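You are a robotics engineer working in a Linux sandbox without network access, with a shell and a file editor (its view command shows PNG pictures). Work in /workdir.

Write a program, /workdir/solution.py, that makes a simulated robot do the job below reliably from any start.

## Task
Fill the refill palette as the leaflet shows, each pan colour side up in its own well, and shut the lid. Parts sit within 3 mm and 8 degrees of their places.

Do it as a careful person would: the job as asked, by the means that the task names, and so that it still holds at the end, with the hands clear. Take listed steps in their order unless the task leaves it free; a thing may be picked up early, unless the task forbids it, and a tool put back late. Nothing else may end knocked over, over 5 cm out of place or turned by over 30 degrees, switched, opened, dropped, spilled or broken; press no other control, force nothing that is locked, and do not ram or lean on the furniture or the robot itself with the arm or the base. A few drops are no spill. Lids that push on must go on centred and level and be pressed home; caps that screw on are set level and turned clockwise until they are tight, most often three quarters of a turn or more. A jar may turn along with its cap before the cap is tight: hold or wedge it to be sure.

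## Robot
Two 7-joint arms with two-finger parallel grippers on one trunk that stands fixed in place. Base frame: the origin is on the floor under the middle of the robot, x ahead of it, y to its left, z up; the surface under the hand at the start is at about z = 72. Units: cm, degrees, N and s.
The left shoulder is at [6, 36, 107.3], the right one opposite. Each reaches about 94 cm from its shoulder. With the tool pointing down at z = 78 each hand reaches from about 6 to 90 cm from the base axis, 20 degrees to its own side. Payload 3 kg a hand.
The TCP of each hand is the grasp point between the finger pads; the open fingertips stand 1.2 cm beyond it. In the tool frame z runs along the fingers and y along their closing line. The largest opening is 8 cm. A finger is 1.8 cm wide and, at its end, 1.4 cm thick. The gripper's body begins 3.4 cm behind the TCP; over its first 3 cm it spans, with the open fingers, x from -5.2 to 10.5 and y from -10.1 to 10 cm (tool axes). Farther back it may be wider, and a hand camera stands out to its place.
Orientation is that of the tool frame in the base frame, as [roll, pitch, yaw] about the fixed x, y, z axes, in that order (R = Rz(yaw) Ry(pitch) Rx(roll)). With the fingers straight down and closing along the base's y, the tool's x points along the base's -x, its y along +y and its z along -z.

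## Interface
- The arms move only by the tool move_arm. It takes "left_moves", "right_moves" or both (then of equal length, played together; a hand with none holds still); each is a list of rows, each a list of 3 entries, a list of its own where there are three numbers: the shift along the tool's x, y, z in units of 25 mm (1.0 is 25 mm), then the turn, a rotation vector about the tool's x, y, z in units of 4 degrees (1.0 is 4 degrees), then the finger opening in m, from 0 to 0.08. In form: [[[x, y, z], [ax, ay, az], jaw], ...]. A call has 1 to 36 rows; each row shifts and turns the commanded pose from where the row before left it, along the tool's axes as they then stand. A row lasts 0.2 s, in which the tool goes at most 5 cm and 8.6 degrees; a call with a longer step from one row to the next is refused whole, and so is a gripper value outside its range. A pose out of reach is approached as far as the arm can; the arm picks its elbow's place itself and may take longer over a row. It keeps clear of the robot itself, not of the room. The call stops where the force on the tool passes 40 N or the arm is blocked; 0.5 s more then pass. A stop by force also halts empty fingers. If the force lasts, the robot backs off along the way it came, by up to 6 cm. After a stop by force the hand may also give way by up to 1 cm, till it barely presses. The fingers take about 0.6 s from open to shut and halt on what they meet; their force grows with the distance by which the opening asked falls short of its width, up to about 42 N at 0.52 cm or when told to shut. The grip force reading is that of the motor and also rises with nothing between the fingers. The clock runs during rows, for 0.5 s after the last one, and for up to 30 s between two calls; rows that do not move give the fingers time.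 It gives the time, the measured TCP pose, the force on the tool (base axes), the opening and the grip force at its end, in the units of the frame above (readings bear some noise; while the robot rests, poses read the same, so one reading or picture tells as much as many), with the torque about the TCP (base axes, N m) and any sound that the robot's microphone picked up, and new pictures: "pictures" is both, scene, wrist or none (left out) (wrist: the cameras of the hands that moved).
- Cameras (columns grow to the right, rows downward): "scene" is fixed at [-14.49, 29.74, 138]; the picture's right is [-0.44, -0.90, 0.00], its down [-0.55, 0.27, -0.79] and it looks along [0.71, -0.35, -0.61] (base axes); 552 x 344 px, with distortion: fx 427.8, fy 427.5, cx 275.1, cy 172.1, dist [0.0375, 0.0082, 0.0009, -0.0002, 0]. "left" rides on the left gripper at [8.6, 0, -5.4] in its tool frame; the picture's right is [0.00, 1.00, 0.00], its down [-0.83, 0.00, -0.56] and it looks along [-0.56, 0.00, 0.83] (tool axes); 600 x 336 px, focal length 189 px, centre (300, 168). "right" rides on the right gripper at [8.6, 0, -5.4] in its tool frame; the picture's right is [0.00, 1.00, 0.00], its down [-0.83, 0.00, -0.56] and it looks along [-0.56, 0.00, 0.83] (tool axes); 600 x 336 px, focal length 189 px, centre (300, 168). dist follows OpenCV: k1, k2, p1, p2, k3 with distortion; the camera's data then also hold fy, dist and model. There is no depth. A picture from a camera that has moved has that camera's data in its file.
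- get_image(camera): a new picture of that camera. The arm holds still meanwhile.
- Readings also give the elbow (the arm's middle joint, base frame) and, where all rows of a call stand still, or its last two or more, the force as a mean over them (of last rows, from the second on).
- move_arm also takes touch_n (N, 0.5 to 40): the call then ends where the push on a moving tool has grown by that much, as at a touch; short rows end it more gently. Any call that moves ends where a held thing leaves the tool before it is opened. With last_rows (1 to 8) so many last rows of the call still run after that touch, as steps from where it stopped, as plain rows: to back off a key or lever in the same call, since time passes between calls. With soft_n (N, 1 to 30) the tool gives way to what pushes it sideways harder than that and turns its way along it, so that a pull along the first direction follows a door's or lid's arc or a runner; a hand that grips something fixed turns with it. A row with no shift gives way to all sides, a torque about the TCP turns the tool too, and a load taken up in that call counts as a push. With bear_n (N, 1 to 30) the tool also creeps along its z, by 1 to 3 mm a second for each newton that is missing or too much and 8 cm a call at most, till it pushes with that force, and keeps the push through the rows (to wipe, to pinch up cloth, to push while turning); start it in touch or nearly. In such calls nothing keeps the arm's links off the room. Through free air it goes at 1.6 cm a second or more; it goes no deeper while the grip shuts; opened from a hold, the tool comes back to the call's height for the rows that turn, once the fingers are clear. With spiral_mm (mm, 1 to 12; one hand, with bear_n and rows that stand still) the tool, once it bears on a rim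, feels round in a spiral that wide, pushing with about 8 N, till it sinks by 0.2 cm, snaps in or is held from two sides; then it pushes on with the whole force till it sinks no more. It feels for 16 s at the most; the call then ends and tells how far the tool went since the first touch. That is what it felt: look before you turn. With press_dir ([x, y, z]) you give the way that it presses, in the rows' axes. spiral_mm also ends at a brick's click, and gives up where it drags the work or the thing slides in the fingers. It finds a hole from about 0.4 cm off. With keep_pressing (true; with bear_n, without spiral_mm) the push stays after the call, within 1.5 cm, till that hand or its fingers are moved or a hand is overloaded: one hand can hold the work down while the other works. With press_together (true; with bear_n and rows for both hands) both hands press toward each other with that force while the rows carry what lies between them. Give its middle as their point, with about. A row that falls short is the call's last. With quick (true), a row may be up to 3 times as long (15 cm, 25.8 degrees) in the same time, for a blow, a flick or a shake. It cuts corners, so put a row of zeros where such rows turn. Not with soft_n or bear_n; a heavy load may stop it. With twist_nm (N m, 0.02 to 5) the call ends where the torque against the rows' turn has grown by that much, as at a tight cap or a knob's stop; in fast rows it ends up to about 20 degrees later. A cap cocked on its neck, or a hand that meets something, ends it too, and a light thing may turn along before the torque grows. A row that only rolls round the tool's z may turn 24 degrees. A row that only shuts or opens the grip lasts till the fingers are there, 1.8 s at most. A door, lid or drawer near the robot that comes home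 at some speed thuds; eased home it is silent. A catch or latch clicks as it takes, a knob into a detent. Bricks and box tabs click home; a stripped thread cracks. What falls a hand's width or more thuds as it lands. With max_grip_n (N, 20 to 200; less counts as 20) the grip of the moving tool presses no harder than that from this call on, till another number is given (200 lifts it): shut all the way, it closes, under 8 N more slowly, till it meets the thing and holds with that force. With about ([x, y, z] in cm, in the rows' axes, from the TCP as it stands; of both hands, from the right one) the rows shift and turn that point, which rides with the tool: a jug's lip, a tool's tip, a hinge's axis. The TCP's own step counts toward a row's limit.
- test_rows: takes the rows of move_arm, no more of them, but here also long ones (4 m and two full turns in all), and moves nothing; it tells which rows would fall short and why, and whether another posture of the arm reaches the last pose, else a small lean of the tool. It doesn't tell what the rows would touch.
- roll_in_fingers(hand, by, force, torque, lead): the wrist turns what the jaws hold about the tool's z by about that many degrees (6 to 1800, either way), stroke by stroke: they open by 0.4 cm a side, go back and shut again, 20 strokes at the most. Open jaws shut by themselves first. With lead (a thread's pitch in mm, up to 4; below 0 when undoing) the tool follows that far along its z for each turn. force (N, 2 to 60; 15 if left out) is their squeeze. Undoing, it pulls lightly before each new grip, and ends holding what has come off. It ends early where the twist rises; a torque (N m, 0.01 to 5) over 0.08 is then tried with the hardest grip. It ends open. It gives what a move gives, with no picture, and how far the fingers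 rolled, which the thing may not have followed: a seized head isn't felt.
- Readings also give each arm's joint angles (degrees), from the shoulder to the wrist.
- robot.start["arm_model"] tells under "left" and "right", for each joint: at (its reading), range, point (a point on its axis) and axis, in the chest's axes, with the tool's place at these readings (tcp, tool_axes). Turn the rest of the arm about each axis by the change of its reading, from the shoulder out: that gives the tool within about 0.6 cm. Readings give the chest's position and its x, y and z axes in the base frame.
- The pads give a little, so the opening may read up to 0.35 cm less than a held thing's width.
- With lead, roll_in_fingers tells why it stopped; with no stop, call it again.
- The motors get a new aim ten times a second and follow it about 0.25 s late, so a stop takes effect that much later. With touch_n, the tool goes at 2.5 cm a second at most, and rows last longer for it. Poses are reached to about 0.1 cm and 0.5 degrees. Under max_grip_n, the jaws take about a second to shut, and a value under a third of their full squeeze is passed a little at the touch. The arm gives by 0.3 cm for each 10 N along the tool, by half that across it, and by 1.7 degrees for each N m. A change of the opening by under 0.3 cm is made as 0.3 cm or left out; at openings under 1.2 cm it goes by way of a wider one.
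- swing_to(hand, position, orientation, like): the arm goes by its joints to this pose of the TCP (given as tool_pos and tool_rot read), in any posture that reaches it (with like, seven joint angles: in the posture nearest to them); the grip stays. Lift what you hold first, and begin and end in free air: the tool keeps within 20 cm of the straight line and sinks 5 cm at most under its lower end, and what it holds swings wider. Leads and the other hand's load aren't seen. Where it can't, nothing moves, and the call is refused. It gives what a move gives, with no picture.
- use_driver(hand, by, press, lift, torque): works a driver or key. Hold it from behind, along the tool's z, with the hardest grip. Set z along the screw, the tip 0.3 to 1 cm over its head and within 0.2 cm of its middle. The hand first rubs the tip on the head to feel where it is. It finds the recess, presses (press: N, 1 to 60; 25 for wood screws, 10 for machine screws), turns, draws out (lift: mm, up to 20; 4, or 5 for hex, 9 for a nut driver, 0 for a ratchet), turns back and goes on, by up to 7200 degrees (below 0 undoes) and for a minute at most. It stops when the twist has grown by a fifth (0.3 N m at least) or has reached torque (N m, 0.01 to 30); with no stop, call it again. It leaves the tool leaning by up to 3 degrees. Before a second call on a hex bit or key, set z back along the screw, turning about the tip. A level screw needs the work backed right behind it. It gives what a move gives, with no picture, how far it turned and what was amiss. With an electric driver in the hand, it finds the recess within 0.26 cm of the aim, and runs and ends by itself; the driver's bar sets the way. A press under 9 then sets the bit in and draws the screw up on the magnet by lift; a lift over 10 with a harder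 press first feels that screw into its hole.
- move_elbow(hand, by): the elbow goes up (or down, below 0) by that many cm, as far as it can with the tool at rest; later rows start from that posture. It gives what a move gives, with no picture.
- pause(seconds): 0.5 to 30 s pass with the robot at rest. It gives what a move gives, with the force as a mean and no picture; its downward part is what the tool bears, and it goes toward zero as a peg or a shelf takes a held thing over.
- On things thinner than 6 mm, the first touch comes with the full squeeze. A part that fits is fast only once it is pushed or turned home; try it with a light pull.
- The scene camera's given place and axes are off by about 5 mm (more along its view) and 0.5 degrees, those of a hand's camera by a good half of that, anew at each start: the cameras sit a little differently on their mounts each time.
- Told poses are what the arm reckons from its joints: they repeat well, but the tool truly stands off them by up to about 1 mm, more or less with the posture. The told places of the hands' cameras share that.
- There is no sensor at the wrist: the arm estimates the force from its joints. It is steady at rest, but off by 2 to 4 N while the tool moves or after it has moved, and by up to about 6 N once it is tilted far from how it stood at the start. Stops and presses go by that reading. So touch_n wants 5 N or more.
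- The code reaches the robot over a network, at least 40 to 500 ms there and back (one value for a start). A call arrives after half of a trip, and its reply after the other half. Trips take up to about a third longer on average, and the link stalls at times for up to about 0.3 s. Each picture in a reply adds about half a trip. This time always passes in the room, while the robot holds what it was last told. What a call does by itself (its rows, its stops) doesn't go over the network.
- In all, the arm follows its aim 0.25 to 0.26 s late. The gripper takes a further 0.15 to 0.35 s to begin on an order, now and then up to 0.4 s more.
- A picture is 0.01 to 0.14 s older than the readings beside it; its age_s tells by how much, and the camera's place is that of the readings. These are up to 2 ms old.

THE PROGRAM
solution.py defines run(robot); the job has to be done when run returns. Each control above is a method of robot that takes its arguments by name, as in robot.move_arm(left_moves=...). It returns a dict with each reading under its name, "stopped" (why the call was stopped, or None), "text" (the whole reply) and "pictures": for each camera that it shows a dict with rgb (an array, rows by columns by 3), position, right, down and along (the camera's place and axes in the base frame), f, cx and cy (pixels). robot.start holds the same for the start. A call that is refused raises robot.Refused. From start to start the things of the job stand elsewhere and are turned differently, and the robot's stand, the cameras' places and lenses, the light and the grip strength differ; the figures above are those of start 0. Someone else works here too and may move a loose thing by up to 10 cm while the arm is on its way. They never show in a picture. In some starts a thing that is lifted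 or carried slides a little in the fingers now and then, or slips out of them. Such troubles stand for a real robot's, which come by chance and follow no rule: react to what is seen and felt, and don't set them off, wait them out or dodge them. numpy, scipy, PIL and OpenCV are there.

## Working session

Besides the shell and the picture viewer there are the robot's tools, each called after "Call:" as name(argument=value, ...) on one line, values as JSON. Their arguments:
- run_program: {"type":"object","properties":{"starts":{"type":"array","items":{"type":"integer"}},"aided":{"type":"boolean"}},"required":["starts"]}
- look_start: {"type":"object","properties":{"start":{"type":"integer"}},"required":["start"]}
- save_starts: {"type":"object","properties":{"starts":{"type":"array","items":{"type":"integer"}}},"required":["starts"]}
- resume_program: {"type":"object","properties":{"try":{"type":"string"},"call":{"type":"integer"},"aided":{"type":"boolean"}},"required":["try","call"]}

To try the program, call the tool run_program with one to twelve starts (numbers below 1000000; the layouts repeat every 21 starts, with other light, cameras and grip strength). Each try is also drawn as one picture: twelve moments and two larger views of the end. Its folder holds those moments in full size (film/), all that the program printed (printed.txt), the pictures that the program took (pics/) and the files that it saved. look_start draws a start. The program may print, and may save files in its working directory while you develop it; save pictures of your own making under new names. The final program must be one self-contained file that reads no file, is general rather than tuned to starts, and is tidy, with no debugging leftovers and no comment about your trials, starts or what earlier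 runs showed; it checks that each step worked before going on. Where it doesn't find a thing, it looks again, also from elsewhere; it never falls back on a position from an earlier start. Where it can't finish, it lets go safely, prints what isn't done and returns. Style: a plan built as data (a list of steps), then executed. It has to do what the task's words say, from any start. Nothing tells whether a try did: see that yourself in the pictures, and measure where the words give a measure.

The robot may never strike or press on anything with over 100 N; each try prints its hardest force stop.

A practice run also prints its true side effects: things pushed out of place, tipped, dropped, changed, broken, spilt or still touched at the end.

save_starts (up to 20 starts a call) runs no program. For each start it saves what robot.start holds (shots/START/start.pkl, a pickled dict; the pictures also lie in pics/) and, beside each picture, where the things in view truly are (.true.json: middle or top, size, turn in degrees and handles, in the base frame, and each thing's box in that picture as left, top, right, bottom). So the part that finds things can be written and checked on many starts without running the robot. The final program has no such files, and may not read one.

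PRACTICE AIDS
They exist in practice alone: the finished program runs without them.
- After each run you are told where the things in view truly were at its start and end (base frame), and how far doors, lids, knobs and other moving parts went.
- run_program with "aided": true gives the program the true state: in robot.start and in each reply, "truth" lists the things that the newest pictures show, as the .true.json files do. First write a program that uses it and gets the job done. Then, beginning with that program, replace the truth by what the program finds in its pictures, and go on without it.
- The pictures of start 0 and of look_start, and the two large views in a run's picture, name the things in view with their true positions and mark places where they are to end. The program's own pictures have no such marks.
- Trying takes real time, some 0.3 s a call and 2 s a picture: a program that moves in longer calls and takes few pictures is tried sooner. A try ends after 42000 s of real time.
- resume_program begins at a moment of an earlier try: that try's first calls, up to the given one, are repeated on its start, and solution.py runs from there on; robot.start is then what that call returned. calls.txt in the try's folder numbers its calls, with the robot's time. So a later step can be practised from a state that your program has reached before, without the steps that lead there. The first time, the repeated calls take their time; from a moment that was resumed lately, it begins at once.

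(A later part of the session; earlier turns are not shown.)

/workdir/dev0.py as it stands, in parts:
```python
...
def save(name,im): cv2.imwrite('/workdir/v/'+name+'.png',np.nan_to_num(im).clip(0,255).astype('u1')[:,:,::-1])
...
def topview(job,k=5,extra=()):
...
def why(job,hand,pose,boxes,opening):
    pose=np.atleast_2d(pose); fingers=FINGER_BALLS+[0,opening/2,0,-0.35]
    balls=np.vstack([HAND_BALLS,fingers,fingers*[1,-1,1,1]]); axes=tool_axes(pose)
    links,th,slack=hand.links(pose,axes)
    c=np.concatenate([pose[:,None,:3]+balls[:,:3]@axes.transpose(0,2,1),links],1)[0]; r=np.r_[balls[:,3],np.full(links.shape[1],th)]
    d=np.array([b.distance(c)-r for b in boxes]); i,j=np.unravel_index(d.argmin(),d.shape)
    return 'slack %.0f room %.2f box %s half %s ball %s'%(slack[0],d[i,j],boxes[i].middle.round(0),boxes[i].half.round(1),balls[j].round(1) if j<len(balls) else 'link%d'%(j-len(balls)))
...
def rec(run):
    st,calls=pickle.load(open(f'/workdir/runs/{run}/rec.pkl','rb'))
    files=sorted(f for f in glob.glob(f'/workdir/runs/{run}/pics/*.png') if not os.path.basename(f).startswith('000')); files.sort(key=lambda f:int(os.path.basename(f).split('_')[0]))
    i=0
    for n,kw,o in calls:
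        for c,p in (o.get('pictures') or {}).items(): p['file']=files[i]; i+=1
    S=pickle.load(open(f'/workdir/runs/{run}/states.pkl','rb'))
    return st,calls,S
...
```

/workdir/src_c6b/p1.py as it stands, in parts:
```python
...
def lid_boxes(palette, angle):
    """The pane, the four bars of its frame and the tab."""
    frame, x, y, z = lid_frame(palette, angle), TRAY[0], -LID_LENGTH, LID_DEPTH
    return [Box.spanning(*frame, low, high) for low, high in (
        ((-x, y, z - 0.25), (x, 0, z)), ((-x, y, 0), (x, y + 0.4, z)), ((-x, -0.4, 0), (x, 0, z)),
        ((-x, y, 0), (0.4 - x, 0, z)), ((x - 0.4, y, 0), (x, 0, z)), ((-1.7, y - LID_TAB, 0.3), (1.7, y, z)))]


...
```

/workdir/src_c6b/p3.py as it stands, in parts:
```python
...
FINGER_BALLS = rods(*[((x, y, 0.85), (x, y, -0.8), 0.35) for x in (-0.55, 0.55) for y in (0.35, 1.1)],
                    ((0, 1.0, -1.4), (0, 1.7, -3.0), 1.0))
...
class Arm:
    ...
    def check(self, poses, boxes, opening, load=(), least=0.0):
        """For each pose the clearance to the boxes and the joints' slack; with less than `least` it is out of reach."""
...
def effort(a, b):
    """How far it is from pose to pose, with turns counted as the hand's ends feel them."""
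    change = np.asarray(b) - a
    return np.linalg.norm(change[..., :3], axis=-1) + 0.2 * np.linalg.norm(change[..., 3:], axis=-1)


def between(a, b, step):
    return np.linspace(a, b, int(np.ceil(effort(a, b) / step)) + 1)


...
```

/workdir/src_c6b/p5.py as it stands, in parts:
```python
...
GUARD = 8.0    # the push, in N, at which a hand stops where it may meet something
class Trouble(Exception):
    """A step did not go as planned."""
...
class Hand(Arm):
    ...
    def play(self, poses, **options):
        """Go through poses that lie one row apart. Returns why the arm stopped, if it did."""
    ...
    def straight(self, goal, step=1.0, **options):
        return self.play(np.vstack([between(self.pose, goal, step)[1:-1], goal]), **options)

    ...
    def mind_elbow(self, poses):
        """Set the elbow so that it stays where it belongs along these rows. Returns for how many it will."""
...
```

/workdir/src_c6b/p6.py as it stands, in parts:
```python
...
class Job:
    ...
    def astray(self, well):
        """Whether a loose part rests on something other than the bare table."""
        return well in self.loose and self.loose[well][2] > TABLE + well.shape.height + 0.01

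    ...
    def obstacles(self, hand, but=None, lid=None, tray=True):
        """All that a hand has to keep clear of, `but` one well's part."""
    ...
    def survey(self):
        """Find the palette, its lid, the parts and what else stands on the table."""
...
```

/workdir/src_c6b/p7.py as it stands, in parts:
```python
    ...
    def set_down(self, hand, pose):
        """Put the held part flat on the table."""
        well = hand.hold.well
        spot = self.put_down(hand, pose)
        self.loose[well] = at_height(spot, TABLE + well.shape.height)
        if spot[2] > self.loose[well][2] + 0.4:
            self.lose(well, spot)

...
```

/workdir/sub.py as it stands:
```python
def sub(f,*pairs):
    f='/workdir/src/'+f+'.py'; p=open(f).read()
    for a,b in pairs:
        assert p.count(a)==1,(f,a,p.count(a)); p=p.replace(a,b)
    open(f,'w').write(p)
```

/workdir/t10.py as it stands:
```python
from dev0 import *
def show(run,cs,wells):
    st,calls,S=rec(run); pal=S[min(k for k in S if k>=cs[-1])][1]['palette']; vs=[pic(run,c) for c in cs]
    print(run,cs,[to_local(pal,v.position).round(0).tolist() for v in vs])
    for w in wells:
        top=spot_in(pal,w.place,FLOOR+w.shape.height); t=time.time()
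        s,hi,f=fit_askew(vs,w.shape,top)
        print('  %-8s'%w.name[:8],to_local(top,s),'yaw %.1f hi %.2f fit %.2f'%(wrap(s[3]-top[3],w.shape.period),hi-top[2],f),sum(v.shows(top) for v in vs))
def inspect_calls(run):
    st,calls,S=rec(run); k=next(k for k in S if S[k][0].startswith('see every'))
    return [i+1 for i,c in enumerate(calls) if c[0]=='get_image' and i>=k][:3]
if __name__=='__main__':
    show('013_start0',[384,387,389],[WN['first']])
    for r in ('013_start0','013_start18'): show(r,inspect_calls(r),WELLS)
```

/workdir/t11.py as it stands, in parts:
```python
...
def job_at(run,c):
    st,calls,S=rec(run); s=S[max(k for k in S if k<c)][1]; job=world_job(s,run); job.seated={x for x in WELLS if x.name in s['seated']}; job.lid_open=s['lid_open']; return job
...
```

```bash
cd /workdir && W=260 ./lg 017_start8 140 165; cat t11.py
```

```text
[140] play left 2 [55.86 -10.79 75.34 89.6 -8.3] err [0.05 -0.02 -0.02 -0.2 0.1] 2.52 [0.1, 0.4, -1.0] t 297.90 sw 4.22 ey 17.70 twist 1.17 
[141] play left 1 [55.83 -10.74 75.43 90.1 -8.4] err [0.02 0.03 0.07 0.3 0.] 2.52 [0.9, 0.4, -0.9] t 299.10 sw 4.13 ey 17.67 twist 1.25 
[142] play left 1 [55.72 -10.78 75.4 89.6 -8.4] err [-0.09 -0.01 0.04 -0.2 0.] 2.52 [1.5, 0.3, -0.7] t 300.20 sw 4.21 ey 17.67 twist 1.32 
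[143] play left 1 [55.87 -10.79 75.28 89.6 -8.4] err [0.06 -0.02 -0.08 -0.2 0.] 2.52 [0.0, 1.0, -0.5] t 301.40 sw 4.23 ey 17.69 twist 1.29 
[144] play left 7 [55.83 -10.8 74.53 90.1 -8.4] err [0.02 -0.03 0.12 0.3 0.] 2.52 [0.8, -0.2, 0.6] t 303.70 sw 4.22 ey 17.50 twist 1.32 
[144] down [0.02 -0.03 -0.03 0.3 0.] (0, 0)
[145] jaws 2.82 2.83 0.20 None [55.69 -10.77 74.53 90.1 -8.4]
[146] play left 4 [55.68 -10.77 78.32 90.1 -8.4] err [-0.01 0. 0.09 0. 0.] 2.81 [-0.6, 0.8, -0.4] t 307.20 sw 4.06 ey 18.29 twist 1.38 
[147] fit square [68.14 -11.23 73.65 179.68] [-0.03 -0.04] -0.13 [0.83 1. 1. 0.] 0.04
[147] fit square [64.04 -11.2 73.65 179.87] [-0.02 -0.05] 0.06 [1. 1. 1. 1.] -0.03
[147] fit square [59.99 -11.11 73.65 180.06] [-0.08 -0.13] 0.26 [1. 1. 1. 1.] -0.03
[147] palette [57.92 -6. 72.66 179.86] [0.04 0.04 0.01 0.05] 14 16 False 0.35
[147] fit square [55.83 -11.13 73.65 180.21] [0.03 -0.06] 0.36 [1. 1. 1. 1.] -0.04
[147] sits red pan (([0.03, -0.06, 0.]), 0.3570480322381684)
[147] STEP set the pink pan into its well
[147] STAGE pink pan right G-10,0 0 [76.6 -13.75 73.62 380. -10.] [52. 8. 73.62 360. -10.] 21.23
[147] way [[34.0, 35.0, 114.0, 180.0, 0.0]]
[147] elbow [4.1 -11.7 -7.8 -3.9 -0. 3.9 7.8 11.7] [20 11 12 14 17 20 21 21] [1.07 2.99 2.58 2.12 1.62 1.09 0.55 0.84] 6 [-4.94 0.44 5.19 0.04 -6.92 -0.12 4.33]
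swung 1 [0. -0.02 -0.05 0. 0.] [0.24 0.06 -0.19 -0.04 0.22 0.12 -0.03] None 310.70
[149] play left 21 [33.98 35.04 114.04 179.9 -0.1] err [-0.02 0.04 0.04 -0.1 -0.1] 8.00 [-0.6, 0.4, -0.7] t 315.90 sw 6.12 ey 39.31 twist 3.83 
[149] way [[69.6, -17.8, 88.4, 380.0, -10.0], [76.6, -13.8, 81.3, 380.0, -10.0], [76.6, -13.8, 77.3, 380.0, -10.0]]
[149] elbow [-8.6 -11.7 -7.8 -3.9 -0. 3.9 7.8 11.7] [5 8 4 2 0 0 0 0] [1.27 1.06 1.32 1.61 1.92 2.24 2.59 2.95] 1 [-3.05 -0.26 2.26 -0.05 1.82 0.22 -1.98]
swung 1 [-0.01 0.07 0. 0.1 -0.] [1.65 0.16 -1.26 -0.05 -1.02 -0.12 1.08] None 317.40
[151] play right 8 [43.82 -30.32 106.85 235.1 -2.9] err [-0.03 -0.09 -0.04 -0.16 -0.2] 3.59 [0.8, -0.9, 0.6] t 320.50 sw -0.55 ey -36.90 twist -0.70 
[151] elbow [-0.5 -11.7 -7.8 -3.9 -0. 3.9 7.8 11.7] [0 21 31 31 0 0 0 0] [1.15 1.23 0.86 0.82 1.21 1.66 2.12 2.58] 3 [-5.8 -0.12 5.45 -0.05 3.25 0.19 -2.67]
swung 1 [0. 0.03 0.01 0. 0.1] [0.9 0.02 -0.95 -0.05 -0.45 -0.09 0.37] None 321.80
[153] play right 31 [74.03 -16.67 87.29 380.04 -8.8] err [-2.57 -2.92 9.97 0.04 1.2] 4.98 [0.8, 1.0, 1.1] stopped in row 26 (right hand): the force on the tool passed its limit at 46 N (the readings are from after the stop) t 327.90 sw 4.97 ey -29.41 twist 3.3
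[153] TROUBLE set the pink pan into its well the right hand was stopped: stopped in row 26 (right hand): the force on the tool passed its limit at 46 N (the readings are from after the stop)
[153] STAGE pink pan right G-10,0 0 [76.6 -13.75 73.62 380. -10.] [52. 8. 73.62 360. -10.] 21.23
[153] way [[76.6, -13.8, 77.3, 380.0, -10.0]]
[154] play right 6 [77.44 -14.83 81.45 380.29 -10.] err [0.84 -1.08 4.13 0.29 0.] 3.72 [1.7, -2.2, 5.4] stopped in row 6 (right hand): the force on the tool passed its limit at 46 N (the readings are from after the stop) t 331.40 sw 7.66 ey -28.40 twist 2.92 
[154] TROUBLE set the pink pan into its well the right hand was stopped: stopped in row 6 (right hand): the force on the tool passed its limit at 46 N (the readings are from after the stop)
[154] STAGE pink pan right G-10,0 0 [76.6 -13.75 73.62 380. -10.] [52. 8. 73.62 360. -10.] 21.23
[154] way [[76.6, -13.8, 77.3, 380.0, -10.0]]
[155] play right 3 [77.95 -14.96 81.35 380.19 -10.8] err [1.35 -1.21 4.03 0.19 -0.8] 3.72 [1.3, -3.7, 6.8] stopped in row 3 (right hand): the force on the tool passed its limit at 62 N (the readings are from after the stop) t 334.30 sw 8.13 ey -28.21 twist 2.8
[155] TROUBLE set the pink pan into its well the right hand was stopped: stopped in row 3 (right hand): the force on the tool passed its limit at 62 N (the readings are from after the stop)
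[155] STAGE pink pan right G-10,0 0 [76.6 -13.75 73.62 380. -10.] [52. 8. 73.62 360. -10.] 21.23
[155] way [[76.6, -13.8, 77.3, 380.0, -10.0]]
[156] play right 3 [78.12 -14.92 81.4 379.88 -10.2] err [1.52 -1.17 4.08 -0.12 -0.2] 3.72 [0.5, -2.3, 6.2] stopped in row 3 (right hand): the force on the tool passed its limit at 48 N (the readings are from after the stop) t 337.20 sw 8.11 ey -28.18 twist 3.0
[156] TROUBLE set the pink pan into its well the right hand was stopped: stopped in row 3 (right hand): the force on the tool passed its limit at 48 N (the readings are from after the stop)
[156] STAGE pink pan right G-10,0 0 [76.6 -13.75 73.62 380. -10.] [52. 8. 73.62 360. -10.] 21.23
[156] way [[76.6, -13.8, 77.3, 380.0, -10.0]]
[157] play right 3 [78.22 -14.81 81.36 380.17 -10.3] err [1.62 -1.06 4.04 0.17 -0.3] 3.72 [0.5, -1.8, 6.0] stopped in row 3 (right hand): the force on the tool passed its limit at 48 N (the readings are from after the stop) t 340.00 sw 8.70 ey -28.30 twist 2.9
[157] TROUBLE set the pink pan into its well the right hand was stopped: stopped in row 3 (right hand): the force on the tool passed its limit at 48 N (the readings are from after the stop)
[157] STAGE pink pan right G-10,0 0 [76.6 -13.75 73.62 380. -10.] [52. 8. 73.62 360. -10.] 21.23
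[157] way [[76.6, -13.8, 77.3, 380.0, -10.0]]
[158] play right 3 [78.16 -14.78 80.99 380.28 -10.2] err [1.56 -1.03 3.67 0.28 -0.2] 3.72 [-0.8, -0.9, 0.9] stopped in row 3 (right hand): the force on the tool passed its limit at 62 N (the readings are from after the stop) t 342.90 sw 8.87 ey -28.30 twist 3.
[158] TROUBLE set the pink pan into its well the right hand was stopped: stopped in row 3 (right hand): the force on the tool passed its limit at 62 N (the readings are from after the stop)
[158] STAGE pink pan right G-10,0 0 [76.6 -13.75 73.62 380. -10.] [52. 8. 73.62 360. -10.] 21.23
[158] way [[76.6, -13.8, 77.3, 380.0, -10.0]]
[159] play right 3 [76.72 -13.79 77.5 380.07 -9.7] err [0.12 -0.04 0.18 0.07 0.3] 3.72 [1.0, -1.4, 0.7] t 345.90 sw 8.61 ey -27.89 twist 3.76 
[160] fit square [76.61 -13.65 73. 20.19] [0.05 0.09] 0.19 [1. 1. 1. 0.58] 0.03
[161] play right 3 [76.55 -13.63 74.63 380.1 -9.9] err [-0.06 0.02 0.01 -0.09 0.1] 3.72 [1.1, -1.3, 1.2] t 348.10 sw 8.97 ey -27.71 twist 3.77 
[162] play right 4 [76.7 -13.65 73.54 380.08 -9.9] err [0.09 0. -0.08 -0.1 0.1] 3.72 [0.8, -1.5, 2.0] t 349.80 sw 9.11 ey -27.61 twist 3.76 
[163] jaws 0.00 2.54 17.70 None [76.7 -13.66 73.55 380.08 -9.9]
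[163] held [0.02 -0.04 0.56 -359.9] [0.09 -0.01 -0.07 -0.1 0.1] None
[164] play right 3 [76.52 -13.71 76.29 379.98 -9.9] err [-0.09 -0.06 -0.03 -0.2 0.1] 2.54 [0.2, -1.2, 0.1] t 353.70 sw 9.17 ey -27.90 twist 3.97 
[164] way [[66.1, -0.9, 76.3, 379.2, -9.9], [52.0, 8.0, 76.3, 360.0, -10.0]]
[165] play right 17 [51.99 7.96 76.4 360.13 -10.] err [-0.01 -0.04 0.08 0.13 -0.] 2.54 [0.0, -1.4, 0.5] t 358.90 sw 9.69 ey -20.09 twist 6.30 
from dev0 import *
import t10
def job_at(run,c):
    st,calls,S=rec(run); s=S[max(k for k in S if k<c)][1]; job=world_job(s,run); job.seated={x for x in WELLS if x.name in s['seated']}; job.lid_open=s['lid_open']; return job
if __name__=='__main__':
  for run,cs in (('013_start0',[384,387,389]),('013_start0',[505,507,509]),('013_start18',[452,455,457])):
    job=job_at(run,cs[0]); vs=job.unhidden([pic(run,c) for c in cs]); job.place_palette(vs,WELLS[9]); out=[]
    for w in WELLS:
        LOG.clear(); r=job.shows_seated(vs,w); out.append('%s:%s%s'%(w.name[:4],'Y' if r else 'N',LOG[0].split('[')[-1][:-1].replace(' ','')))
    print(run,' '.join(out))
```

```bash
cd /workdir && cat > t22.py <<'E'
from t11 import *
run='017_start8'
st,calls,S=rec(run)
job=job_at(run,150)
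print(job.palette,job.lid,job.leaflet)
for c in (147,151,153,154,155,158,159,160):
    o=calls[c-1][2]; print(c,calls[c-1][0],[ (t['name'],np.round(t.get('centre',t.get('middle',[0])),1).tolist(),t.get('yaw')) for t in o.get('truth',[]) if 'pan' not in t['name']][:8] if o.get('truth') else None)
print(calls[152][2]['text'][:900])
h=job.hands[1]
for p in ([69.6, -17.8, 88.4, 380.0, -10.0],[74.03,-16.67,87.29,380,-8.8],[75,-14.8,83,380,-10],[76.6, -13.8, 81.3, 380.0, -10.0],[77.44,-14.83,81.45,380,-10],[76.6, -13.8, 77.3, 380.0, -10.0]):
    print(p,why(job,h,np.array(p),job.obstacles(h),3.7))
    print('   lid',why(job,h,np.array(p),lid_boxes(job.palette,job.lid),3.7))
save('a',topview(job,6))
E
python t22.py; ls runs/017_start8 runs/017_start8/film
```

```text
[ 57.92  -6.    72.65 179.86] 111.80151845795632 [  50.33  -32.29   72.   -185.03]
147 get_image [('refill palette', [58.0, -6.0, 72.6], 180.0)]
151 move_arm [('refill palette', [58.0, -6.0, 72.6], 180.0)]
153 move_arm [('refill palette', [54.5, -13.5, 72.6], -138.0)]
154 move_arm [('refill palette', [55.4, -16.1, 73.2], -128.0)]
155 move_arm [('refill palette', [55.5, -16.6, 73.2], -126.0)]
158 move_arm [('refill palette', [55.6, -16.9, 72.6], -124.0)]
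159 move_arm [('refill palette', [55.6, -16.9, 72.6], -124.0)]
160 get_image [('refill palette', [55.6, -16.9, 72.6], -124.0)]
time_s: 327.9
left_tool_pos: [34.1, 35.13, 113.99]
left_tool_rot: [180.0, 0.0, 179.9]
left_wrist_force: [1.9, 1.3, -1.4]
left_wrist_torque: [-0.35, 0.15, -0.02]
left_width: 8.0
left_grasp_force: 0.0
left_joint angles: [7.7, -52.7, -4.3, 152.2, -3.5, 80.4, 5.5]
left_elbow: [-13.9, 39.31, 133.01]
right_tool_pos: [74.03, -16.67, 87.29]
right_tool_rot: [177.8, 8.8, 19.7]
right_wrist_force: [0.8, 1.0, 1.1]
right_wrist_torque: [-0.17, 0.05, -0.05]
right_width: 4.98
right_grasp_force: 0.3
right_joint angles: [11.5, 46.1, 6.9, 77.5, -8.4, 65.5, -179.1]
right_elbow: [33.71, -29.41, 123.3]
right joints allow a turn about the tool's z of: [320.0, -40.0]
chest position: [0.09, 0.04, 107.32]
chest axes: [[1.0, 0.0, -0.0011], [0.0, 1.0, -0.0003], [0.0011, 0.0003, 1.0]]
stops so far: 1, the hardest at 46 N
stopped in row 26 (right hand): the force on the tool passed its limit at 46 N (the readings are 
[69.6, -17.8, 88.4, 380.0, -10.0] slack 15 room 0.36 box [ 58. -20.  87.] half [12.8  0.2  0.4] ball [0.6 2.2 0.8 0. ]
   lid slack 15 room 0.36 box [ 58. -20.  87.] half [12.8  0.2  0.4] ball [0.6 2.2 0.8 0. ]
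[74.03, -16.67, 87.29, 380, -8.8] slack 15 room 3.46 box [ 70. -17.  80.] half [0.2 7.6 0.4] ball [-0.6  2.2  0.8  0. ]
   lid slack 15 room 3.46 box [ 70. -17.  80.] half [0.2 7.6 0.4] ball [-0.6  2.2  0.8  0. ]
[75, -14.8, 83, 380, -10] slack 16 room 2.09 box [ 58. -20.  87.] half [12.8  0.2  0.4] ball [-4.6  1.2 -4.8  0.6]
   lid slack 16 room 2.09 box [ 58. -20.  87.] half [12.8  0.2  0.4] ball [-4.6  1.2 -4.8  0.6]
[76.6, -13.8, 81.3, 380.0, -10.0] slack 17 room 3.27 box [ 70. -17.  80.] half [0.2 7.6 0.4] ball [-4.6  1.2 -4.8  0.6]
   lid slack 17 room 3.27 box [ 70. -17.  80.] half [0.2 7.6 0.4] ball [-4.6  1.2 -4.8  0.6]
[77.44, -14.83, 81.45, 380, -10] slack 15 room 3.45 box [ 70. -17.  80.] half [0.2 7.6 0.4] ball [-4.6  1.2 -4.8  0.6]
   lid slack 15 room 3.45 box [ 70. -17.  80.] half [0.2 7.6 0.4] ball [-4.6  1.2 -4.8  0.6]
[76.6, -13.8, 77.3, 380.0, -10.0] slack 16 room 2.44 box [ 70. -17.  80.] half [0.2 7.6 0.4] ball [-4.6  1.2 -4.8  0.6]
   lid slack 16 room 2.44 box [ 70. -17.  80.] half [0.2 7.6 0.4] ball [-4.6  1.2 -4.8  0.6]
runs/017_start8:
calls.txt
film
film.png
log.txt
pics
printed.txt
rec.pkl
solution.py
states.pkl

runs/017_start8/film:
00_0s.png
01_26s.png
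02_62s.png
03_95s.png
04_122s.png
05_157s.png
06_203s.png
07_253s.png
08_316s.png
09_372s.png
10_476s.png
11_577s.png
```

```bash
cd /workdir && cat src/p7.py src/p8.py
```

```text
    # ---------------------------------------------------------- choosing moves

    def picks(self, well, spot, hand, grip, skew=0.0, lid=None):
        """The poses at which a hand can take a part from a spot, and their costs."""
        poses = grip.poses(spot, headings_on(well.shape.period, spot[3] + skew))
        costs = grasp_costs(hand, poses, self.obstacles(hand, well, lid), opening_for(well.shape, skew))
        return poses[np.isfinite(costs)], costs[np.isfinite(costs)]

    def seatings(self, well, lid=None):
        """The ways to set a part into its well; the fingers come down on the sides where its neighbours leave room."""
        spot, moves = self.well_spot(well), []
        headings = headings_on(180, spot[3] + (0 if well.shape is STICK else 90))
        for hand in self.hands:
            for rank, grip in enumerate(SEATING_GRIPS):
                poses = grip.poses(spot, headings)
                costs = grasp_costs(hand, poses, self.obstacles(hand, well, lid, tray=False), opening_for(well.shape))
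                moves += [Move(cost + 0.8 * rank + 4 * (hand is not self.active), hand, grip, 0.0, None, pose)
                          for pose, cost in zip(poses, costs) if np.isfinite(cost)]
        return sorted(moves, key=lambda move: move.cost)

    def upendings(self, well, lid=None):
        """The ways to stand an upside-down pan on its edge at a free place."""
        grip, places, moves = TURNING_GRIPS[well.shape], self.free_places(well), []
        for hand in self.hands:
            boxes, best = self.obstacles(hand, well, lid), []
            for heading in headings_on(30, 0):
                poses = grip.upended(well.shape, places, heading)
                costs = grasp_costs(hand, poses, boxes, opening_for(well.shape)) + 4 * (hand is not self.active)
                costs += apart_all(poses, self.loose[well]) / 8 + np.maximum(6 - self.inland(poses), 0) / 2
                best += [Move(costs[k], hand, grip, 0.0, None, poses[k]) for k in np.argsort(costs)[:1]]
            moves += sorted(best, key=lambda move: move.cost)[:3]
        return sorted((move for move in moves if np.isfinite(move.cost)), key=lambda move: move.cost)

    def endings(self, well, lid=None):
        """The ways in which a part's next move may end, the best first."""
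        return self.upendings(well, lid) if well in self.inverted else self.seatings(well, lid)

    def direct_move(self, well, spot, endings, lid=None):
        """The best way to take a part from a spot straight to one of these endings; None if there is none."""
        best = None
        for ending in endings:
            if best is not None and ending.cost + 2.4 > best.cost:
                break
            for pose, cost in zip(*self.picks(well, spot, ending.hand, ending.grip, lid=lid)):
                cost += ending.cost + abs(pose[3] - ending.target[3]) / 60
                if best is None or cost < best.cost:
                    best = replace(ending, cost=cost, source=pose)
        return best

    def fetchings(self, well, lid=None):
        """The ways to take a part from where it lies, whatever the hand's lean, the best first."""
        grips, skews = FETCH_GRIPS, {SQUARE: (0, -8, 8, 45), ROUND: (0,), STICK: (0, -12, 12)}[well.shape]
        if self.astray(well):
            grips, skews = STRAY_GRIPS, skews[:3]
        return sorted((Move(cost + abs(grip.tilt) / 12 + abs(skew) ** 0.5 / 2 + 20 * abs(grip.bite - FETCH_BITE),
                            hand, grip, skew, pose, None)
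                       for hand in self.hands for grip in grips for skew in skews
                       for pose, cost in zip(*self.picks(well, self.loose[well], hand, grip, skew, lid))),
                      key=lambda move: move.cost)

    def free_places(self, well):
        """Places on the table with room for a part and the fingers, the nearest to that part first."""
        places = grid(WORK_HALF, 2.0).reshape(-1, 2) + WORK_MIDDLE
        places = places[self.inland(places) > 1.0]
        places = np.c_[places, np.full(len(places), TABLE + well.shape.height)]
        room = np.min([box.distance(places) for box in self.obstacles(self.active, well)], 0)
        places = places[room > max(well.shape.half[0] + 1.0, 3.6)]
        return places[np.argsort(np.linalg.norm(places - self.loose[well][:3], axis=1))]

    def staging_move(self, well, lid):
        """The best way to move an awkward part to a place from which it can go on."""
        endings, places, best = self.endings(well, lid), self.free_places(well), None
        for fetching in self.fetchings(well)[:4]:
            hand, grip = fetching.hand, fetching.grip
            turns = np.array([0, -20, 20, -40, 40, -70, 70])
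            poses = grip.poses(places[:, None], fetching.source[3] + turns).reshape(-1, 5)
            costs = grasp_costs(hand, poses, self.obstacles(hand, well), opening_for(well.shape, fetching.skew))
            costs += fetching.cost + effort(fetching.source, poses) / 6 + apart_all(poses, self.palette) / 8
            for k in np.argsort(costs)[:240:6]:
                if not costs[k] + 5 < (np.inf if best is None else best.cost):
                    break
                spot = np.r_[places[k // len(turns)], poses[k, 3] - (45 if fetching.skew == 45 else 0)]
                onward = self.direct_move(well, spot, endings, lid)
                cost = costs[k] + onward.cost - endings[0].cost + 2.6 if onward else np.inf
                if cost < (np.inf if best is None else best.cost):
                    best = replace(fetching, cost=cost, target=poses[k])
        return best

    # ---------------------------------------------------------- handling parts

    def sight_part(self, hand, well, move):
        """Look at a part from its hover. Returns the pose at which to grip it."""
        expected = self.loose[well]
        spot = fit_part(hand.look(), well.shape, expected, 0.7, 10.0, well in self.inverted)
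        if spot is None:
            self.lose(well, expected)
            raise Trouble("it was not where it had been")
        self.loose[well] = spot
        pose = move.grip.poses(spot, move.source[3] + wrap(spot[3] - expected[3], well.shape.period))
        if np.isinf(grasp_costs(hand, pose[None], self.obstacles(hand, well), opening_for(well.shape, move.skew))):
            raise Trouble("it lay otherwise than it had seemed")
        return pose

    def take(self, well, move):
        """Grip a part and lift it."""
        hand, shape, astray = move.hand, well.shape, self.astray(well)
        opening = opening_for(shape, move.skew)
        self.go(hand, raised(move.source), opening)
        pose = move.source if astray else self.sight_part(hand, well, move)
        spot = self.loose[well]
        hand.lead(raised(pose, 1.0))
        hand.settle(raised(pose, 1.0), 0.12)
        met = hand.straight(pose, 0.3, touch_n=GUARD)
        if met:
            hand.straight(raised(hand.pose, 0.15))
        if astray or hand.pose[2] < pose[2] + move.grip.bite - 0.2:
            hand.set_jaws(0.0)
        width = 2 * shape.half[1] * (1.38 if move.skew == 45 else 1)
        if abs(hand.width - width + 0.05) > 0.3:
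            hand.mishaps.append(pose)
            hand.set_jaws(opening)
            self.lose(well, spot)
            raise Trouble("the fingers did not get it squarely")
        log('held', hand.from_world(spot), hand.pose - pose, met)  #DBG
        hand.hold = Hold(well, move, hand.from_world(spot) * [1, 0, 1, 0] - [0, 0, 0, 45 * (move.skew == 45)])
        hand.lead(raised(pose, LIFT))

    def sight_held(self, hand):
        """Measure how far along the fingers a part has come to sit. Returns the view, less that part."""
        view, shape = hand.look(1.2), hand.hold.well.shape
        seen = fit_part(view, shape, hand.to_world(hand.hold.spot), 0.7, 0.0)
        if seen is not None:
            slide = hand.from_world(seen) - hand.hold.spot
            log('held now', hand.from_world(seen), slide)  #DBG
            if slide[0] > 0.15:    # a part that has sunk in the fingers seems to have come toward the camera
                hand.hold.spot[2] += slide[0] * (hand.hold.spot[2] - CAMERA[2]) / CAMERA[0]
            elif slide[0] < 0:
                hand.hold.spot[:3] += slide[:3] / 2
        part = hand.to_world(hand.hold.spot)
        return view.without([Box.spanning(part[:3], turned("z", part[3]),
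                                          (*-np.array(shape.half), -shape.height), (*shape.half, 0))])

    def let_go(self, hand, opening, aside=0.0):
        """Ease off, so that the fingers do not spring down as they open, and rise."""
        hand.hold = None
        hand.set_jaws(opening, 0.1 * hand.axes[2] + (0, aside, 0))
        hand.straight(raised(hand.pose))

    def put_down(self, hand, pose):
        """Lower the held part till it touches the table, and let go. Returns where its top's middle then was."""
        well, skew = hand.hold.well, hand.hold.move.skew
        self.go(hand, raised(pose, LIFT), but=well)
        if not hand.straight(raised(pose, 1.0), touch_n=GUARD):
            hand.straight(raised(pose, -0.3), 0.16, touch_n=6)
        spot = hand.to_world(hand.hold.spot)
        log('put', hand.pose - pose, spot)  #DBG
        self.let_go(hand, opening_for(well.shape, skew))
        return spot

    def set_down(self, hand, pose):
        """Put the held part flat on the table."""
        well = hand.hold.well
        spot = self.put_down(hand, pose)
        self.loose[well] = at_height(spot, TABLE + well.shape.height)
        if spot[2] > self.loose[well][2] + 0.4:
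            self.lose(well, spot)

    def stage(self, well, lid):
        """Move a part to a handier place on the table."""
        move = self.staging_move(well, lid)
        if move is None:
            raise Trouble(f"no hand can get at the {well.name}")
        log('STAGE', well.name, move.hand.name, move.grip, move.skew, move.source, move.target, move.cost)  #DBG
        self.take(well, move)
        self.set_down(move.hand, move.target)

    def turn_over(self, well, move):
        """Stand an upside-down pan on its edge and topple it onto its underside."""
        log('TURN', well.name, move.hand.name, move.grip, move.source, move.target, move.cost)  #DBG
        self.take(well, move)
        underside = self.put_down(move.hand, move.target)
        self.topple(well, np.r_[to_world(underside, (-well.shape.height / 2, 0))[:2],
                                TABLE + 2 * well.shape.half[0], underside[3]])

    def topple(self, well, spot, turns=(0,)):
        """Push over a pan that stands on its edge with its top at a spot, along the yaw or so far turned from it."""
        self.lose(well, spot)
        pan, options = Box.standing(spot, (well.shape.height / 2, well.shape.half[0])), []
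        for hand, grip, turn in product(self.hands, TOPPLING_GRIPS, turns):
            tops = to_world(spot + (0, 0, 0, turn), [(-3.3, 0), (1.2, 0)])
            starts, ends = (grip.poses(top, headings_on(90, spot[3])) for top in tops)
            costs = np.maximum(grasp_costs(hand, starts, self.obstacles(hand) + [pan], 0.0),
                               grasp_costs(hand, ends, self.obstacles(hand), 0.0))
            costs += grip.tilt / 8 + effort(hand.pose, starts) / 15 + np.maximum(6 - self.inland(tops[1:]), 0)
            options += [(cost, hand, start, end) for cost, start, end in zip(costs, starts, ends)]
        cost, hand, start, end = min(options, key=lambda option: option[0])
        log('TOPPLE', spot, hand.name, start, end, cost)  #DBG
        if np.isinf(cost):
            raise Trouble("no hand can topple it")
        self.go(hand, raised(start), 0.0, more=[pan])
        hand.lead(start, touch_n=GUARD)
        hand.straight(end, 0.4, touch_n=GUARD)
        hand.straight(raised(hand.pose))

    def sits(self, view, well):
        """Whether this view shows a part in the middle of the well."""
        self.place_palette([view], well)
        top = self.well_spot(well)
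        seen = fit_part(view, well.shape, top, 0.5)
        log('sits', well.name, seen is not None and (to_local(top, seen), seen[3] - top[3]))  #DBG
        return seen is not None and apart(seen, top) < 0.17

    def leeway(self, hand, well):
        """How far the hand gives way along the fingers' line, so that they open clear of a seated neighbour."""
        offsets = [(self.well_spot(other) - self.well_spot(well))[:3] @ hand.axes for other in self.seated]
        return -0.1 * sum(np.sign(y) for x, y, _ in offsets if abs(x) < 1.5 and abs(y) < 4.5)

    def feel_into_well(self, hand, pose):
        """Lower the held part to a pose; where it lands on the well's rim, try again a little to each side.

        Returns whether it went all the way down at once.
        """
        rim = -np.inf
        for x, y in FEELING:
            aim = pose + np.r_[turned("z", pose[3]) @ (x + AIM, y, 0), 0, 0]
            hand.lead(raised(aim, 0.8), touch_n=GUARD)
            hand.settle(raised(aim, 0.8), 0.08)
            hand.straight(raised(aim, -0.15), 0.14, touch_n=6)
            log('down', hand.pose - aim, (x, y))  #DBG
            if hand.pose[2] < max(aim[2] + 0.11, rim - 0.42):
                return np.isinf(rim)
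            rim = max(rim, hand.pose[2])
            hand.straight(raised(hand.pose, 0.4))
        raise Trouble("it does not go into its well")

    def seat(self, well, move):
        """Take a part to its well and set it in."""
        log('SEAT', well.name, move.hand.name, move.grip, move.source, move.target, move.cost)  #DBG
        hand, shape = move.hand, well.shape
        self.take(well, move)
        self.go(hand, raised(move.target, LIFT + TABLE - FLOOR), but=well)
        if self.seated >= set(CHIPPED) - {well}:    # the last chip shows under the part only from higher up
            hand.lead(raised(move.target))
        view = self.sight_held(hand)
        palette = fit_palette(view, self.palette, self.seated, well)
        if palette is None:
            self.find_palette_again([view])
            raise Trouble("the palette is not where it was")
        self.palette = at_height(palette, FLOOR)
        top, held = self.well_spot(well, palette), hand.hold.spot
        pose = np.r_[0, 0, 0, hand.pose[3] + wrap(top[3] - hand.to_world(held)[3], shape.period), hand.pose[4]]
        pose[:3] = top[:3] - tool_axes(pose) @ held[:3]
        smoothly = self.feel_into_well(hand, pose)
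        self.let_go(hand, 2 * shape.half[1] + {SQUARE: 0.22, ROUND: 0.3, STICK: 0.8}[shape], self.leeway(hand, well))
        self.lose(well, top)
        if smoothly and self.sits(hand.look(), well):
            del self.lost[well]
            self.seated.add(well)

    def fill(self, well):
        """Bring one part into its well, by way of other places if need be."""
        for _ in range(14):
            if well not in {*self.loose, *self.lost, *self.seated}:
                self.lose(well, self.palette)
            sought = [other for other in self.lost if self.searches[other] < SEARCHES]
            strays = [other for other in self.loose if self.astray(other)]
            if sought:
                self.find_again(sought[0])
            elif well in self.lost:
                raise Trouble(f"the {well.name} is not to be seen")
            elif strays:
                self.stage(strays[0], self.lid_open)
            elif well in self.seated:
                return
            elif self.lid < self.lid_open - 2:
                self.swing_lid(self.lid_open)
            elif move := self.direct_move(well, self.loose[well], self.endings(well)):
                (self.turn_over if well in self.inverted else self.seat)(well, move)
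            elif self.hindered(well):
                self.clear_behind_lid()
            else:
                self.stage(well, self.lid)
        raise Trouble("it does not get nearer to its well")
    # ----------------------------------------------------------------- the lid

    def push_lid(self, angle):
        """Lead the lid to an angle with the shut fingertips, which then still touch it."""
        angles = np.linspace(self.lid + np.sign(self.lid - angle) * 7, angle, int(abs(self.lid - angle) / 3) + 4)
        options = []
        for hand in self.hands:
            boxes = self.obstacles(hand, lid=False, tray=False)
            for heading in headings_on(0, self.palette[3]):
                poses = lid_pushes(self.palette, angles, heading)
                start = grasp_costs(hand, poses[:1], self.obstacles(hand), 0.0)[0]
                cost = max(start, grasp_costs(hand, poses[::4], boxes, 0.0).max()) + 3 * (hand is not self.active)
                options.append((cost + abs(wrap(heading - self.palette[3] - 90, 180)) / 30, hand, poses))
        cost, hand, poses = min(options, key=lambda option: option[0])
        log('PUSH', self.lid, angle, hand.name, cost, poses[0], poses[-1])  #DBG
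        if np.isinf(cost):
            raise Trouble("no hand can get at the lid")
        self.go(hand, raised(poses[0]), 0.0)
        hand.set_jaws(0.0)
        hand.lead(poses[0])
        hand.play(poses[1:], touch_n=15)
        self.lid = angle
        return hand, poses

    def leave_lid(self, hand, away):
        """Take the fingers off the lid and see how it stands."""
        hand.straight(hand.pose + away)
        hand.straight(raised(hand.pose, HOVER + 1))
        middle = (lid_box(self.palette, self.lid).middle + self.palette[:3]) / 2
        views = self.look_around(np.maximum(middle, (-np.inf, -np.inf, DECK + 3)), 2, (26, 32))
        self.find_palette_again(views, 4)
        self.note_lid(views)
        log('lid now', self.lid)  #DBG

    def swing_lid(self, angle):
        hand, poses = self.push_lid(angle)
        self.leave_lid(hand, np.r_[unit(poses[-2, :2] - poses[-1, :2]), 0, 0, 0])
        if abs(self.lid - angle) > 6:
            raise Trouble("the lid did not follow")

    def hindered(self, well):
        """Whether a part is much easier to get at with the lid tipped forward."""
        costs = [min([move.cost for move in self.fetchings(well, lid)], default=99) for lid in (self.lid_open, TIPPED)]
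        return costs[0] > costs[1] + 4

    def clear_behind_lid(self):
        """Tip the lid forward and fetch out the parts that it keeps the hands from."""
        wells = [well for well, spot in self.loose.items()
                 if to_local(self.palette, spot)[1] > 0 and not self.direct_move(well, spot, self.endings(well))
                 and self.hindered(well)]
        self.swing_lid(TIPPED)
        for well in wells:
            if well in self.loose and self.staging_move(well, self.lid_open):
                self.stage(well, self.lid_open)

    def shut_lid(self):
        """Ease the lid down and press it home."""
        clicks = {hand: hand.clicks for hand in self.hands}
        hand, poses = self.push_lid(0.0)
        for force in (16, 34):
            hand.straight(raised(poses[-1], -2.2), 0.1, touch_n=force)
            if hand.clicks > clicks[hand]:
                break
        self.leave_lid(hand, np.zeros(5))
        if self.lid > 3:
            raise Trouble("the lid did not stay shut")
        if hand.clicks == clicks[hand]:
            raise Trouble("its catch did not click")

    # -------------------------------------------------------- checks and mishaps

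    def inspect(self):
        """See that every part lies in its well, and fill again what does not."""
        views = self.look_around(self.palette, 4)
        self.find_palette_again(views)
        views = self.unhidden(views)
        self.place_palette(views, WELLS[len(WELLS) // 2])
        for well in WELLS:
            if well in self.seated and not self.shows_seated(views, well):
                self.lose(well, self.well_spot(well))
        for well in WELLS:
            self.fill(well)

    def recover(self):
        """Get the working hand free and empty, so that a step can begin anew."""
        hand = self.active
        if hand.pose[2] < TABLE + HOVER + 1:
            hand.straight(raised(hand.pose, HOVER - 0.5))
        if hand.hold:
            move = hand.hold.move
            self.set_down(hand, move.target if self.astray(hand.hold.well) else move.source)

    def withdraw(self):
        self.recover()
        self.go(self.active, self.active.rest, 8.0)


# -------------------------------------------------------------------- the plan


@dataclass(frozen=True)
class Step:
    aim: str
    action: object
    arguments: tuple = ()
    tries: int = 4
    needs: str = ""    # the aim of the step without which this one makes no sense


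RAISE, FIND, CHECK = "raise the hands", "find the palette and its parts", "see every part in its well"
PLAN = [
    Step(RAISE, Job.raise_hands),
    Step(FIND, Job.survey, needs=RAISE),
    Step("calibrate the right hand's camera", Job.calibrate_right_hand, tries=2, needs=FIND),
    *[Step(f"set the {well.name} into its well", Job.fill, (well,), tries=7, needs=FIND) for well in WELLS],
    Step(CHECK, Job.inspect, tries=5, needs=FIND),
    Step("shut the lid", Job.shut_lid, needs=CHECK),
    Step("take the hands away", Job.withdraw),
]


def attempt(job, step):
    """Work at a step until it holds. Returns None, or what kept it from being done."""
    reason = None
    for _ in range(step.tries):
        try:
            if reason or job.active.hold:
                job.recover()
            step.action(job, *step.arguments)
            return None
        except (Trouble, job.robot.Refused) as trouble:
            reason = str(trouble)
            log('TROUBLE', step.aim, reason)  #DBG
            if isinstance(trouble, Slipped):
                job.lose(trouble.well, trouble.place)
    return reason


def run(robot):
    job = Job(robot)
    keep('job', job)  #DBG
    undone = {}
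    for step in PLAN:
        reason = "an earlier step is not done" if step.needs in undone else attempt(job, step)
        if reason:
            undone[step.aim] = reason
    print("\n".join(f"Not done: {aim} ({reason})." for aim, reason in undone.items())
          or "The palette is filled and its lid is shut.")
```

```bash
cd /workdir && cat src/p4.py; cat >> t22.py <<'E'
print('along')
for op in (3.7,8.0):
    P=between(np.array([34.0,-35,114,180,0]),np.array([69.6, -17.8, 88.4, 380.0, -10.0]),0.3)
    P=np.vstack([P,between(P[-1],np.array([76.6, -13.8, 81.3, 380.0, -10.0]),0.3)])
    r=h.check(P,job.obstacles(h),op)[0]; print(op,r.min(),P[r.argmin()])
E
python t22.py | tail -3
```

```text
# ---------------------------------------------------------------------- grasps

HOVER = 3.7        # height of an empty hand over its grasp
LIFT = 2.7         # height of a carried part over the table
BITE = 0.42        # how far the fingers reach down a part that goes into a well
FETCH_BITE = 0.72  # the same for a part that is only moved on the table
ROOM = 0.55        # the least clearance at a grasp
UPENDED = -32.0    # the hand's tilt when it stands a pan on its edge
AIM = 0.05         # a held part sits this much farther from the camera than it seems
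FEELING = [(0, 0), (0.13, 0), (-0.13, 0), (0, 0.13), (0, -0.13), (0.27, 0), (-0.27, 0), (0.42, 0), (-0.42, 0), (0, 0)]


@dataclass(frozen=True)
class Grip:
    """How the fingers sit on a part."""
    tilt: float
    shift: float    # of the TCP toward the camera's side
    bite: float

    def poses(self, tops, headings):
        """The hand's poses on a part whose top's middle is at `tops`."""
        tops, heading = np.broadcast_arrays(np.asarray(tops, float)[..., :3], np.asarray(headings, float)[..., None])
        heading, tilt = heading[..., 0], np.radians(self.tilt)
        tcp = tops + turned("z", heading) @ [self.shift, 0, 1.2 * np.cos(tilt) + 0.9 * abs(np.sin(tilt)) - self.bite]
        return np.concatenate([tcp, heading[..., None], np.full_like(heading, self.tilt)[..., None]], -1)

    def upended(self, shape, places, heading):
        """The poses at which the hand, leaning the other way, stands a pan so that it will topple onto `places`."""
        swing, thickness = self.tilt - UPENDED, shape.height / 2
        centre = (-shape.half[0] - thickness, 0, TABLE + np.abs(turned("y", swing)[2]) @ (*shape.half, thickness))
        tcp = centre + turned("y", swing) @ self.poses((0, 0, thickness), 0)[:3]
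        return np.c_[places[:, :2], np.zeros((len(places), 3))] + (*(turned("z", heading) @ tcp), heading, UPENDED)

    def load(self, shape):
        """Points, as balls in the tool's frame, along the sides of a part that is held like this."""
        x, y = shape.half
        balls = rods(*[((-x, side * y, -0.3), (x, side * y, -0.3), 0.0) for side in (-1, 1)])
        pose = self.poses(np.zeros(3), 0)
        return np.c_[(balls[:, :3] - pose[:3]) @ tool_axes(pose), balls[:, 3]]


@dataclass
class Move:
    """One way to take a part and bring it somewhere."""
    cost: float
    hand: Arm
    grip: Grip
    skew: float       # of the jaws against the part's sides
    source: np.ndarray
    target: np.ndarray


@dataclass
class Hold:
    """A part in the fingers."""
    well: Well
    move: Move
    spot: np.ndarray    # relative to the hand


SEATING_GRIPS = [Grip(tilt, shift, BITE) for tilt, shift in (
    (0, 0), (0, 0.4), (-4, 0.4), (-8, 0.4), (-6, 0), (6, 0), (12, 0))]
FETCH_GRIPS = [Grip(tilt, 0, FETCH_BITE) for tilt in (0, -10, -18, 10, 20, 28, 35, 42, 50, 58)]
STRAY_GRIPS = SEATING_GRIPS + [Grip(tilt, 0, bite)
                               for tilt in (0, -8, 10, 20, 35) for bite in (0.8, 0.6, 0.45, 0.3, 0.15)]
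TURNING_GRIPS = {SQUARE: Grip(50, -0.85, 0.75), ROUND: Grip(50, -0.35, 0.75)}
TOPPLING_GRIPS = [Grip(tilt, 0, 0.7) for tilt in (0, 15, 30, 45)]


def raised(poses, by=HOVER):
    return poses + np.array([0, 0, by, 0, 0])


def headings_on(period, yaw):
    """All headings that differ from the yaw by whole periods; without a period, every 15 degrees."""
    period = period or 15.0
    return np.arange(yaw % period - 180, 420, period)


def opening_for(shape, skew=0.0):
    """How wide the jaws come down around a part."""
    skew = np.radians(abs(skew))
    return 2 * (shape.half[1] * np.cos(skew) + min(shape.half[0], 1.3) * np.sin(skew)) + 1.1


def grasp_costs(arm, poses, boxes, opening):
    """What speaks against coming straight down to each pose; infinite where it cannot be done."""
    room, slack = arm.check(poses, boxes, opening)
    for lift in (HOVER / 2, HOVER):
        usable = room > ROOM
        if usable.any():
            above = arm.check(raised(poses[usable], lift), boxes, opening)
            room[usable], slack[usable] = np.minimum((room[usable], slack[usable]), above)
    costs = 6 / np.clip(room, ROOM, 2.5) + np.maximum(15 - slack, 0) / 4
    return np.where(room > ROOM, costs + arm.misgivings(poses), np.inf)

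along
3.7 -0.1940655664681251 [ 70.38 -17.36  87.61 380.   -10.  ]
8.0 1.6473322847718215 [ 70.57 -17.24  87.41 380.   -10.  ]
```

```bash
cd /workdir && cp -r src src_c7a && cat > e1.py <<'E'
from sub import sub
sub('p3',
('''        self.mishaps = []   # poses that did not work out
''','''        self.mishaps = []   # poses that did not work out
        self.bumps = []     # poses at which the arm ran into something
'''),
('''    def check(self, poses, boxes, opening, load=(), least=0.0):
        """For each pose the clearance to the boxes and the joints' slack; with less than `least` it is out of reach."""
        poses = np.atleast_2d(poses)
        fingers = FINGER_BALLS + [0, opening / 2, 0, -0.35]   # the camera guides the fingers closely
''','''    def check(self, poses, boxes, openings, load=(), least=0.0):
        """For each pose the clearance to the boxes and the joints' slack; with less than `least` it is out of reach."""
        poses = np.atleast_2d(poses)
        fingers = np.vstack([FINGER_BALLS + [0, opening / 2, 0, -0.35]   # the camera guides the fingers closely
                             for opening in np.atleast_1d(openings)])
'''))
sub('p5',
('''        self.clicks = 0
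''','''        self.clicks = 0
        self.startled = False   # by a touch that was not planned
'''),
('''        self.expect_free(self.straight(goal, step, **options))

    def expect_free(self, stopped):
        if stopped:
            raise Trouble(f"the {self.name} hand was stopped: {stopped}")
''','''        self.expect_free(self.straight(goal, step, **options), goal)

    def expect_free(self, stopped, goal):
        if stopped:
            self.mishaps.append(goal)
            self.startled = True
            raise Trouble(f"the {self.name} hand was stopped: {stopped}")

    def back_out(self, trail):
        """Go back along a trail on which the arm was stopped, and keep off that place from now on."""
        last = np.argmin(effort(self.pose, trail))
        self.bumps += list(trail[last:last + 3])
        back = trail[max(last - 8, 0):max(last, 1)][::-1]
        self.play(np.vstack([between(self.pose, back[0], 1.0)[1:], back]), touch_n=2 * GUARD)
'''),
('''        widest = self.width if opening is None else max(self.width, opening)
''','''        last = self.width if opening is None else opening
        openings = np.linspace(self.width, last, int(abs(last - self.width) / 3 + 1.9))
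'''),
('''        least = min(self.check([self.pose, goal], [], widest)[1].min() - 2, 0)
''','''        least = min(self.check([self.pose, goal], [], last)[1].min() - 2, 0)
'''),
('''            over = clear > -3
            if over.any():
                clear[over] = np.minimum(clear[over], self.check(poses[over], boxes, widest, load, least)[0])
            return clear
''','''            for bump in self.bumps:
                clear = np.minimum(clear, effort(poses, bump) - 2.5)
            over = clear > -3
            if over.any():
                clear[over] = np.minimum(clear[over], self.check(poses[over], boxes, openings, load, least)[0])
            return clear
'''),
('''        while poses:
            count = self.mind_elbow(poses)
            self.expect_free(self.play(np.array(poses[:count])))
            poses = poses[count:]
''','''        trail = [self.pose]
        while poses:
            count = self.mind_elbow(poses)
            stopped = self.play(np.array(poses[:count]))
            trail, poses = trail + poses[:count], poses[count:]
            if stopped:
                self.back_out(np.array(trail))
            self.expect_free(stopped, goal)
'''),
('''            self.expect_free(self.reading["stopped"])
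''','''            self.expect_free(self.reading["stopped"], self.pose)
'''))
sub('p8',
('''        """Get the working hand free and empty, so that a step can begin anew."""
''','''        """Get the working hand free and empty, and after a bump see how things stand, so that a step can begin anew."""
'''),
('''            self.set_down(hand, move.target if self.astray(hand.hold.well) else move.source)
''','''            self.set_down(hand, move.target if self.astray(hand.hold.well) else move.source)
        if hand.startled and self.lid is not None:
            hand.startled = False
            self.survey()
'''))
E
python e1.py && cat t15.py | head -40; cat devtail.py
```

```text
from t13 import *
ims=[]
for run in sys.argv[1:]:
    st,calls,S=rec(run); cs=[i+1 for i,c in enumerate(calls) if c[0]=='get_image'][:7]; vs=[pic(run,c) for c in cs]
    for run,c,job,hand,w,g,a,b,way in cases([run]):
        boxes=job.obstacles(hand,w); ld=g.load(w.shape); a=raised(a,LIFT); b=b.copy(); b[2]=a[2]; wd=2*w.shape.half[1]; t=time.time()
        least=min(hand.check([a,b],[],wd)[1].min()-2,0)
        def room(p):
            c=job.inland(p)+1.5; o=c>-3
            if o.any(): c[o]=np.minimum(c[o],hand.check(p[o],boxes,wd,ld,least)[0])
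            return c
        y=find_way(room,a,b,True)
        print(c,w.name[:4],'FAIL' if y is None else 'n%d rise%.0f len%.0f'%(len(y),max(p[2] for p in y)-a[2],sum(effort(p,q) for p,q in zip([a]+y,y))),'%.0fs'%(time.time()-t),end=' | ',flush=True)
    print()

import pickle, time, traceback
np.set_printoptions(suppress=True, linewidth=250, precision=2, legacy='1.25')
LOG=[]; KEPT={}; REC=[]; CAP=1500
def log(*a): LOG.append('[%d] '%len(REC)+' '.join('%.2f'%x if isinstance(x,(float,np.floating)) else str(x) for x in a))
def keep(k,v): KEPT[k]=v
class Recorder:
    def __init__(s,r): s.r=r; s.start=r.start; s.Refused=r.Refused
    def __getattr__(s,n):
        def call(**kw):
            if len(REC)>=CAP: raise RuntimeError('call cap')
            out=getattr(s.r,n)(**kw)
            REC.append((n,kw,{k:({c:{a:b for a,b in p.items() if a!='rgb'} for c,p in v.items()} if k=='pictures' else v) for k,v in out.items()})); return out
        return call
_run=globals().get('run')
def state(job): return dict(palette=job.palette,lid=job.lid,lid_open=job.lid_open,leaflet=job.leaflet,light=job.light,clutter=[(b.middle,b.axes,b.half) for b in job.clutter],loose={w.name:s.copy() for w,s in job.loose.items()},seated=[w.name for w in job.seated],mounts=[h.mount for h in job.hands],calibrated=[h.calibrated for h in job.hands],active=job.active.name,safe=list(job.safe_places))
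STATES={}
_attempt=attempt
def attempt(job,step):
    STATES[len(REC)]=(step.aim,state(job)); log('STEP',step.aim)
    return _attempt(job,step)
def run(robot):
    t0=time.time()
    try: _run(Recorder(robot))
    except Exception: print(traceback.format_exc()[-500:]); log(traceback.format_exc())
    finally:
        last=next((c[2]['text'] for c in REC[::-1] if 'stops so far' in c[2].get('text','') or 'hardest' in c[2].get('text','')),'')
        print(len(REC),'calls; slips',sum(' SLIP ' in l for l in LOG),'troubles',sum(' TROUBLE ' in l for l in LOG),[l for l in last.splitlines() if 'hardest' in l])
        log('real',time.time()-t0,'cpu',time.process_time())
        open('log.txt','w').write('\n'.join(LOG)+'\n')
        pickle.dump(({k:v for k,v in robot.start.items() if k!='pictures'},REC),open('rec.pkl','wb'))
        pickle.dump(STATES,open('states.pkl','wb'))
```

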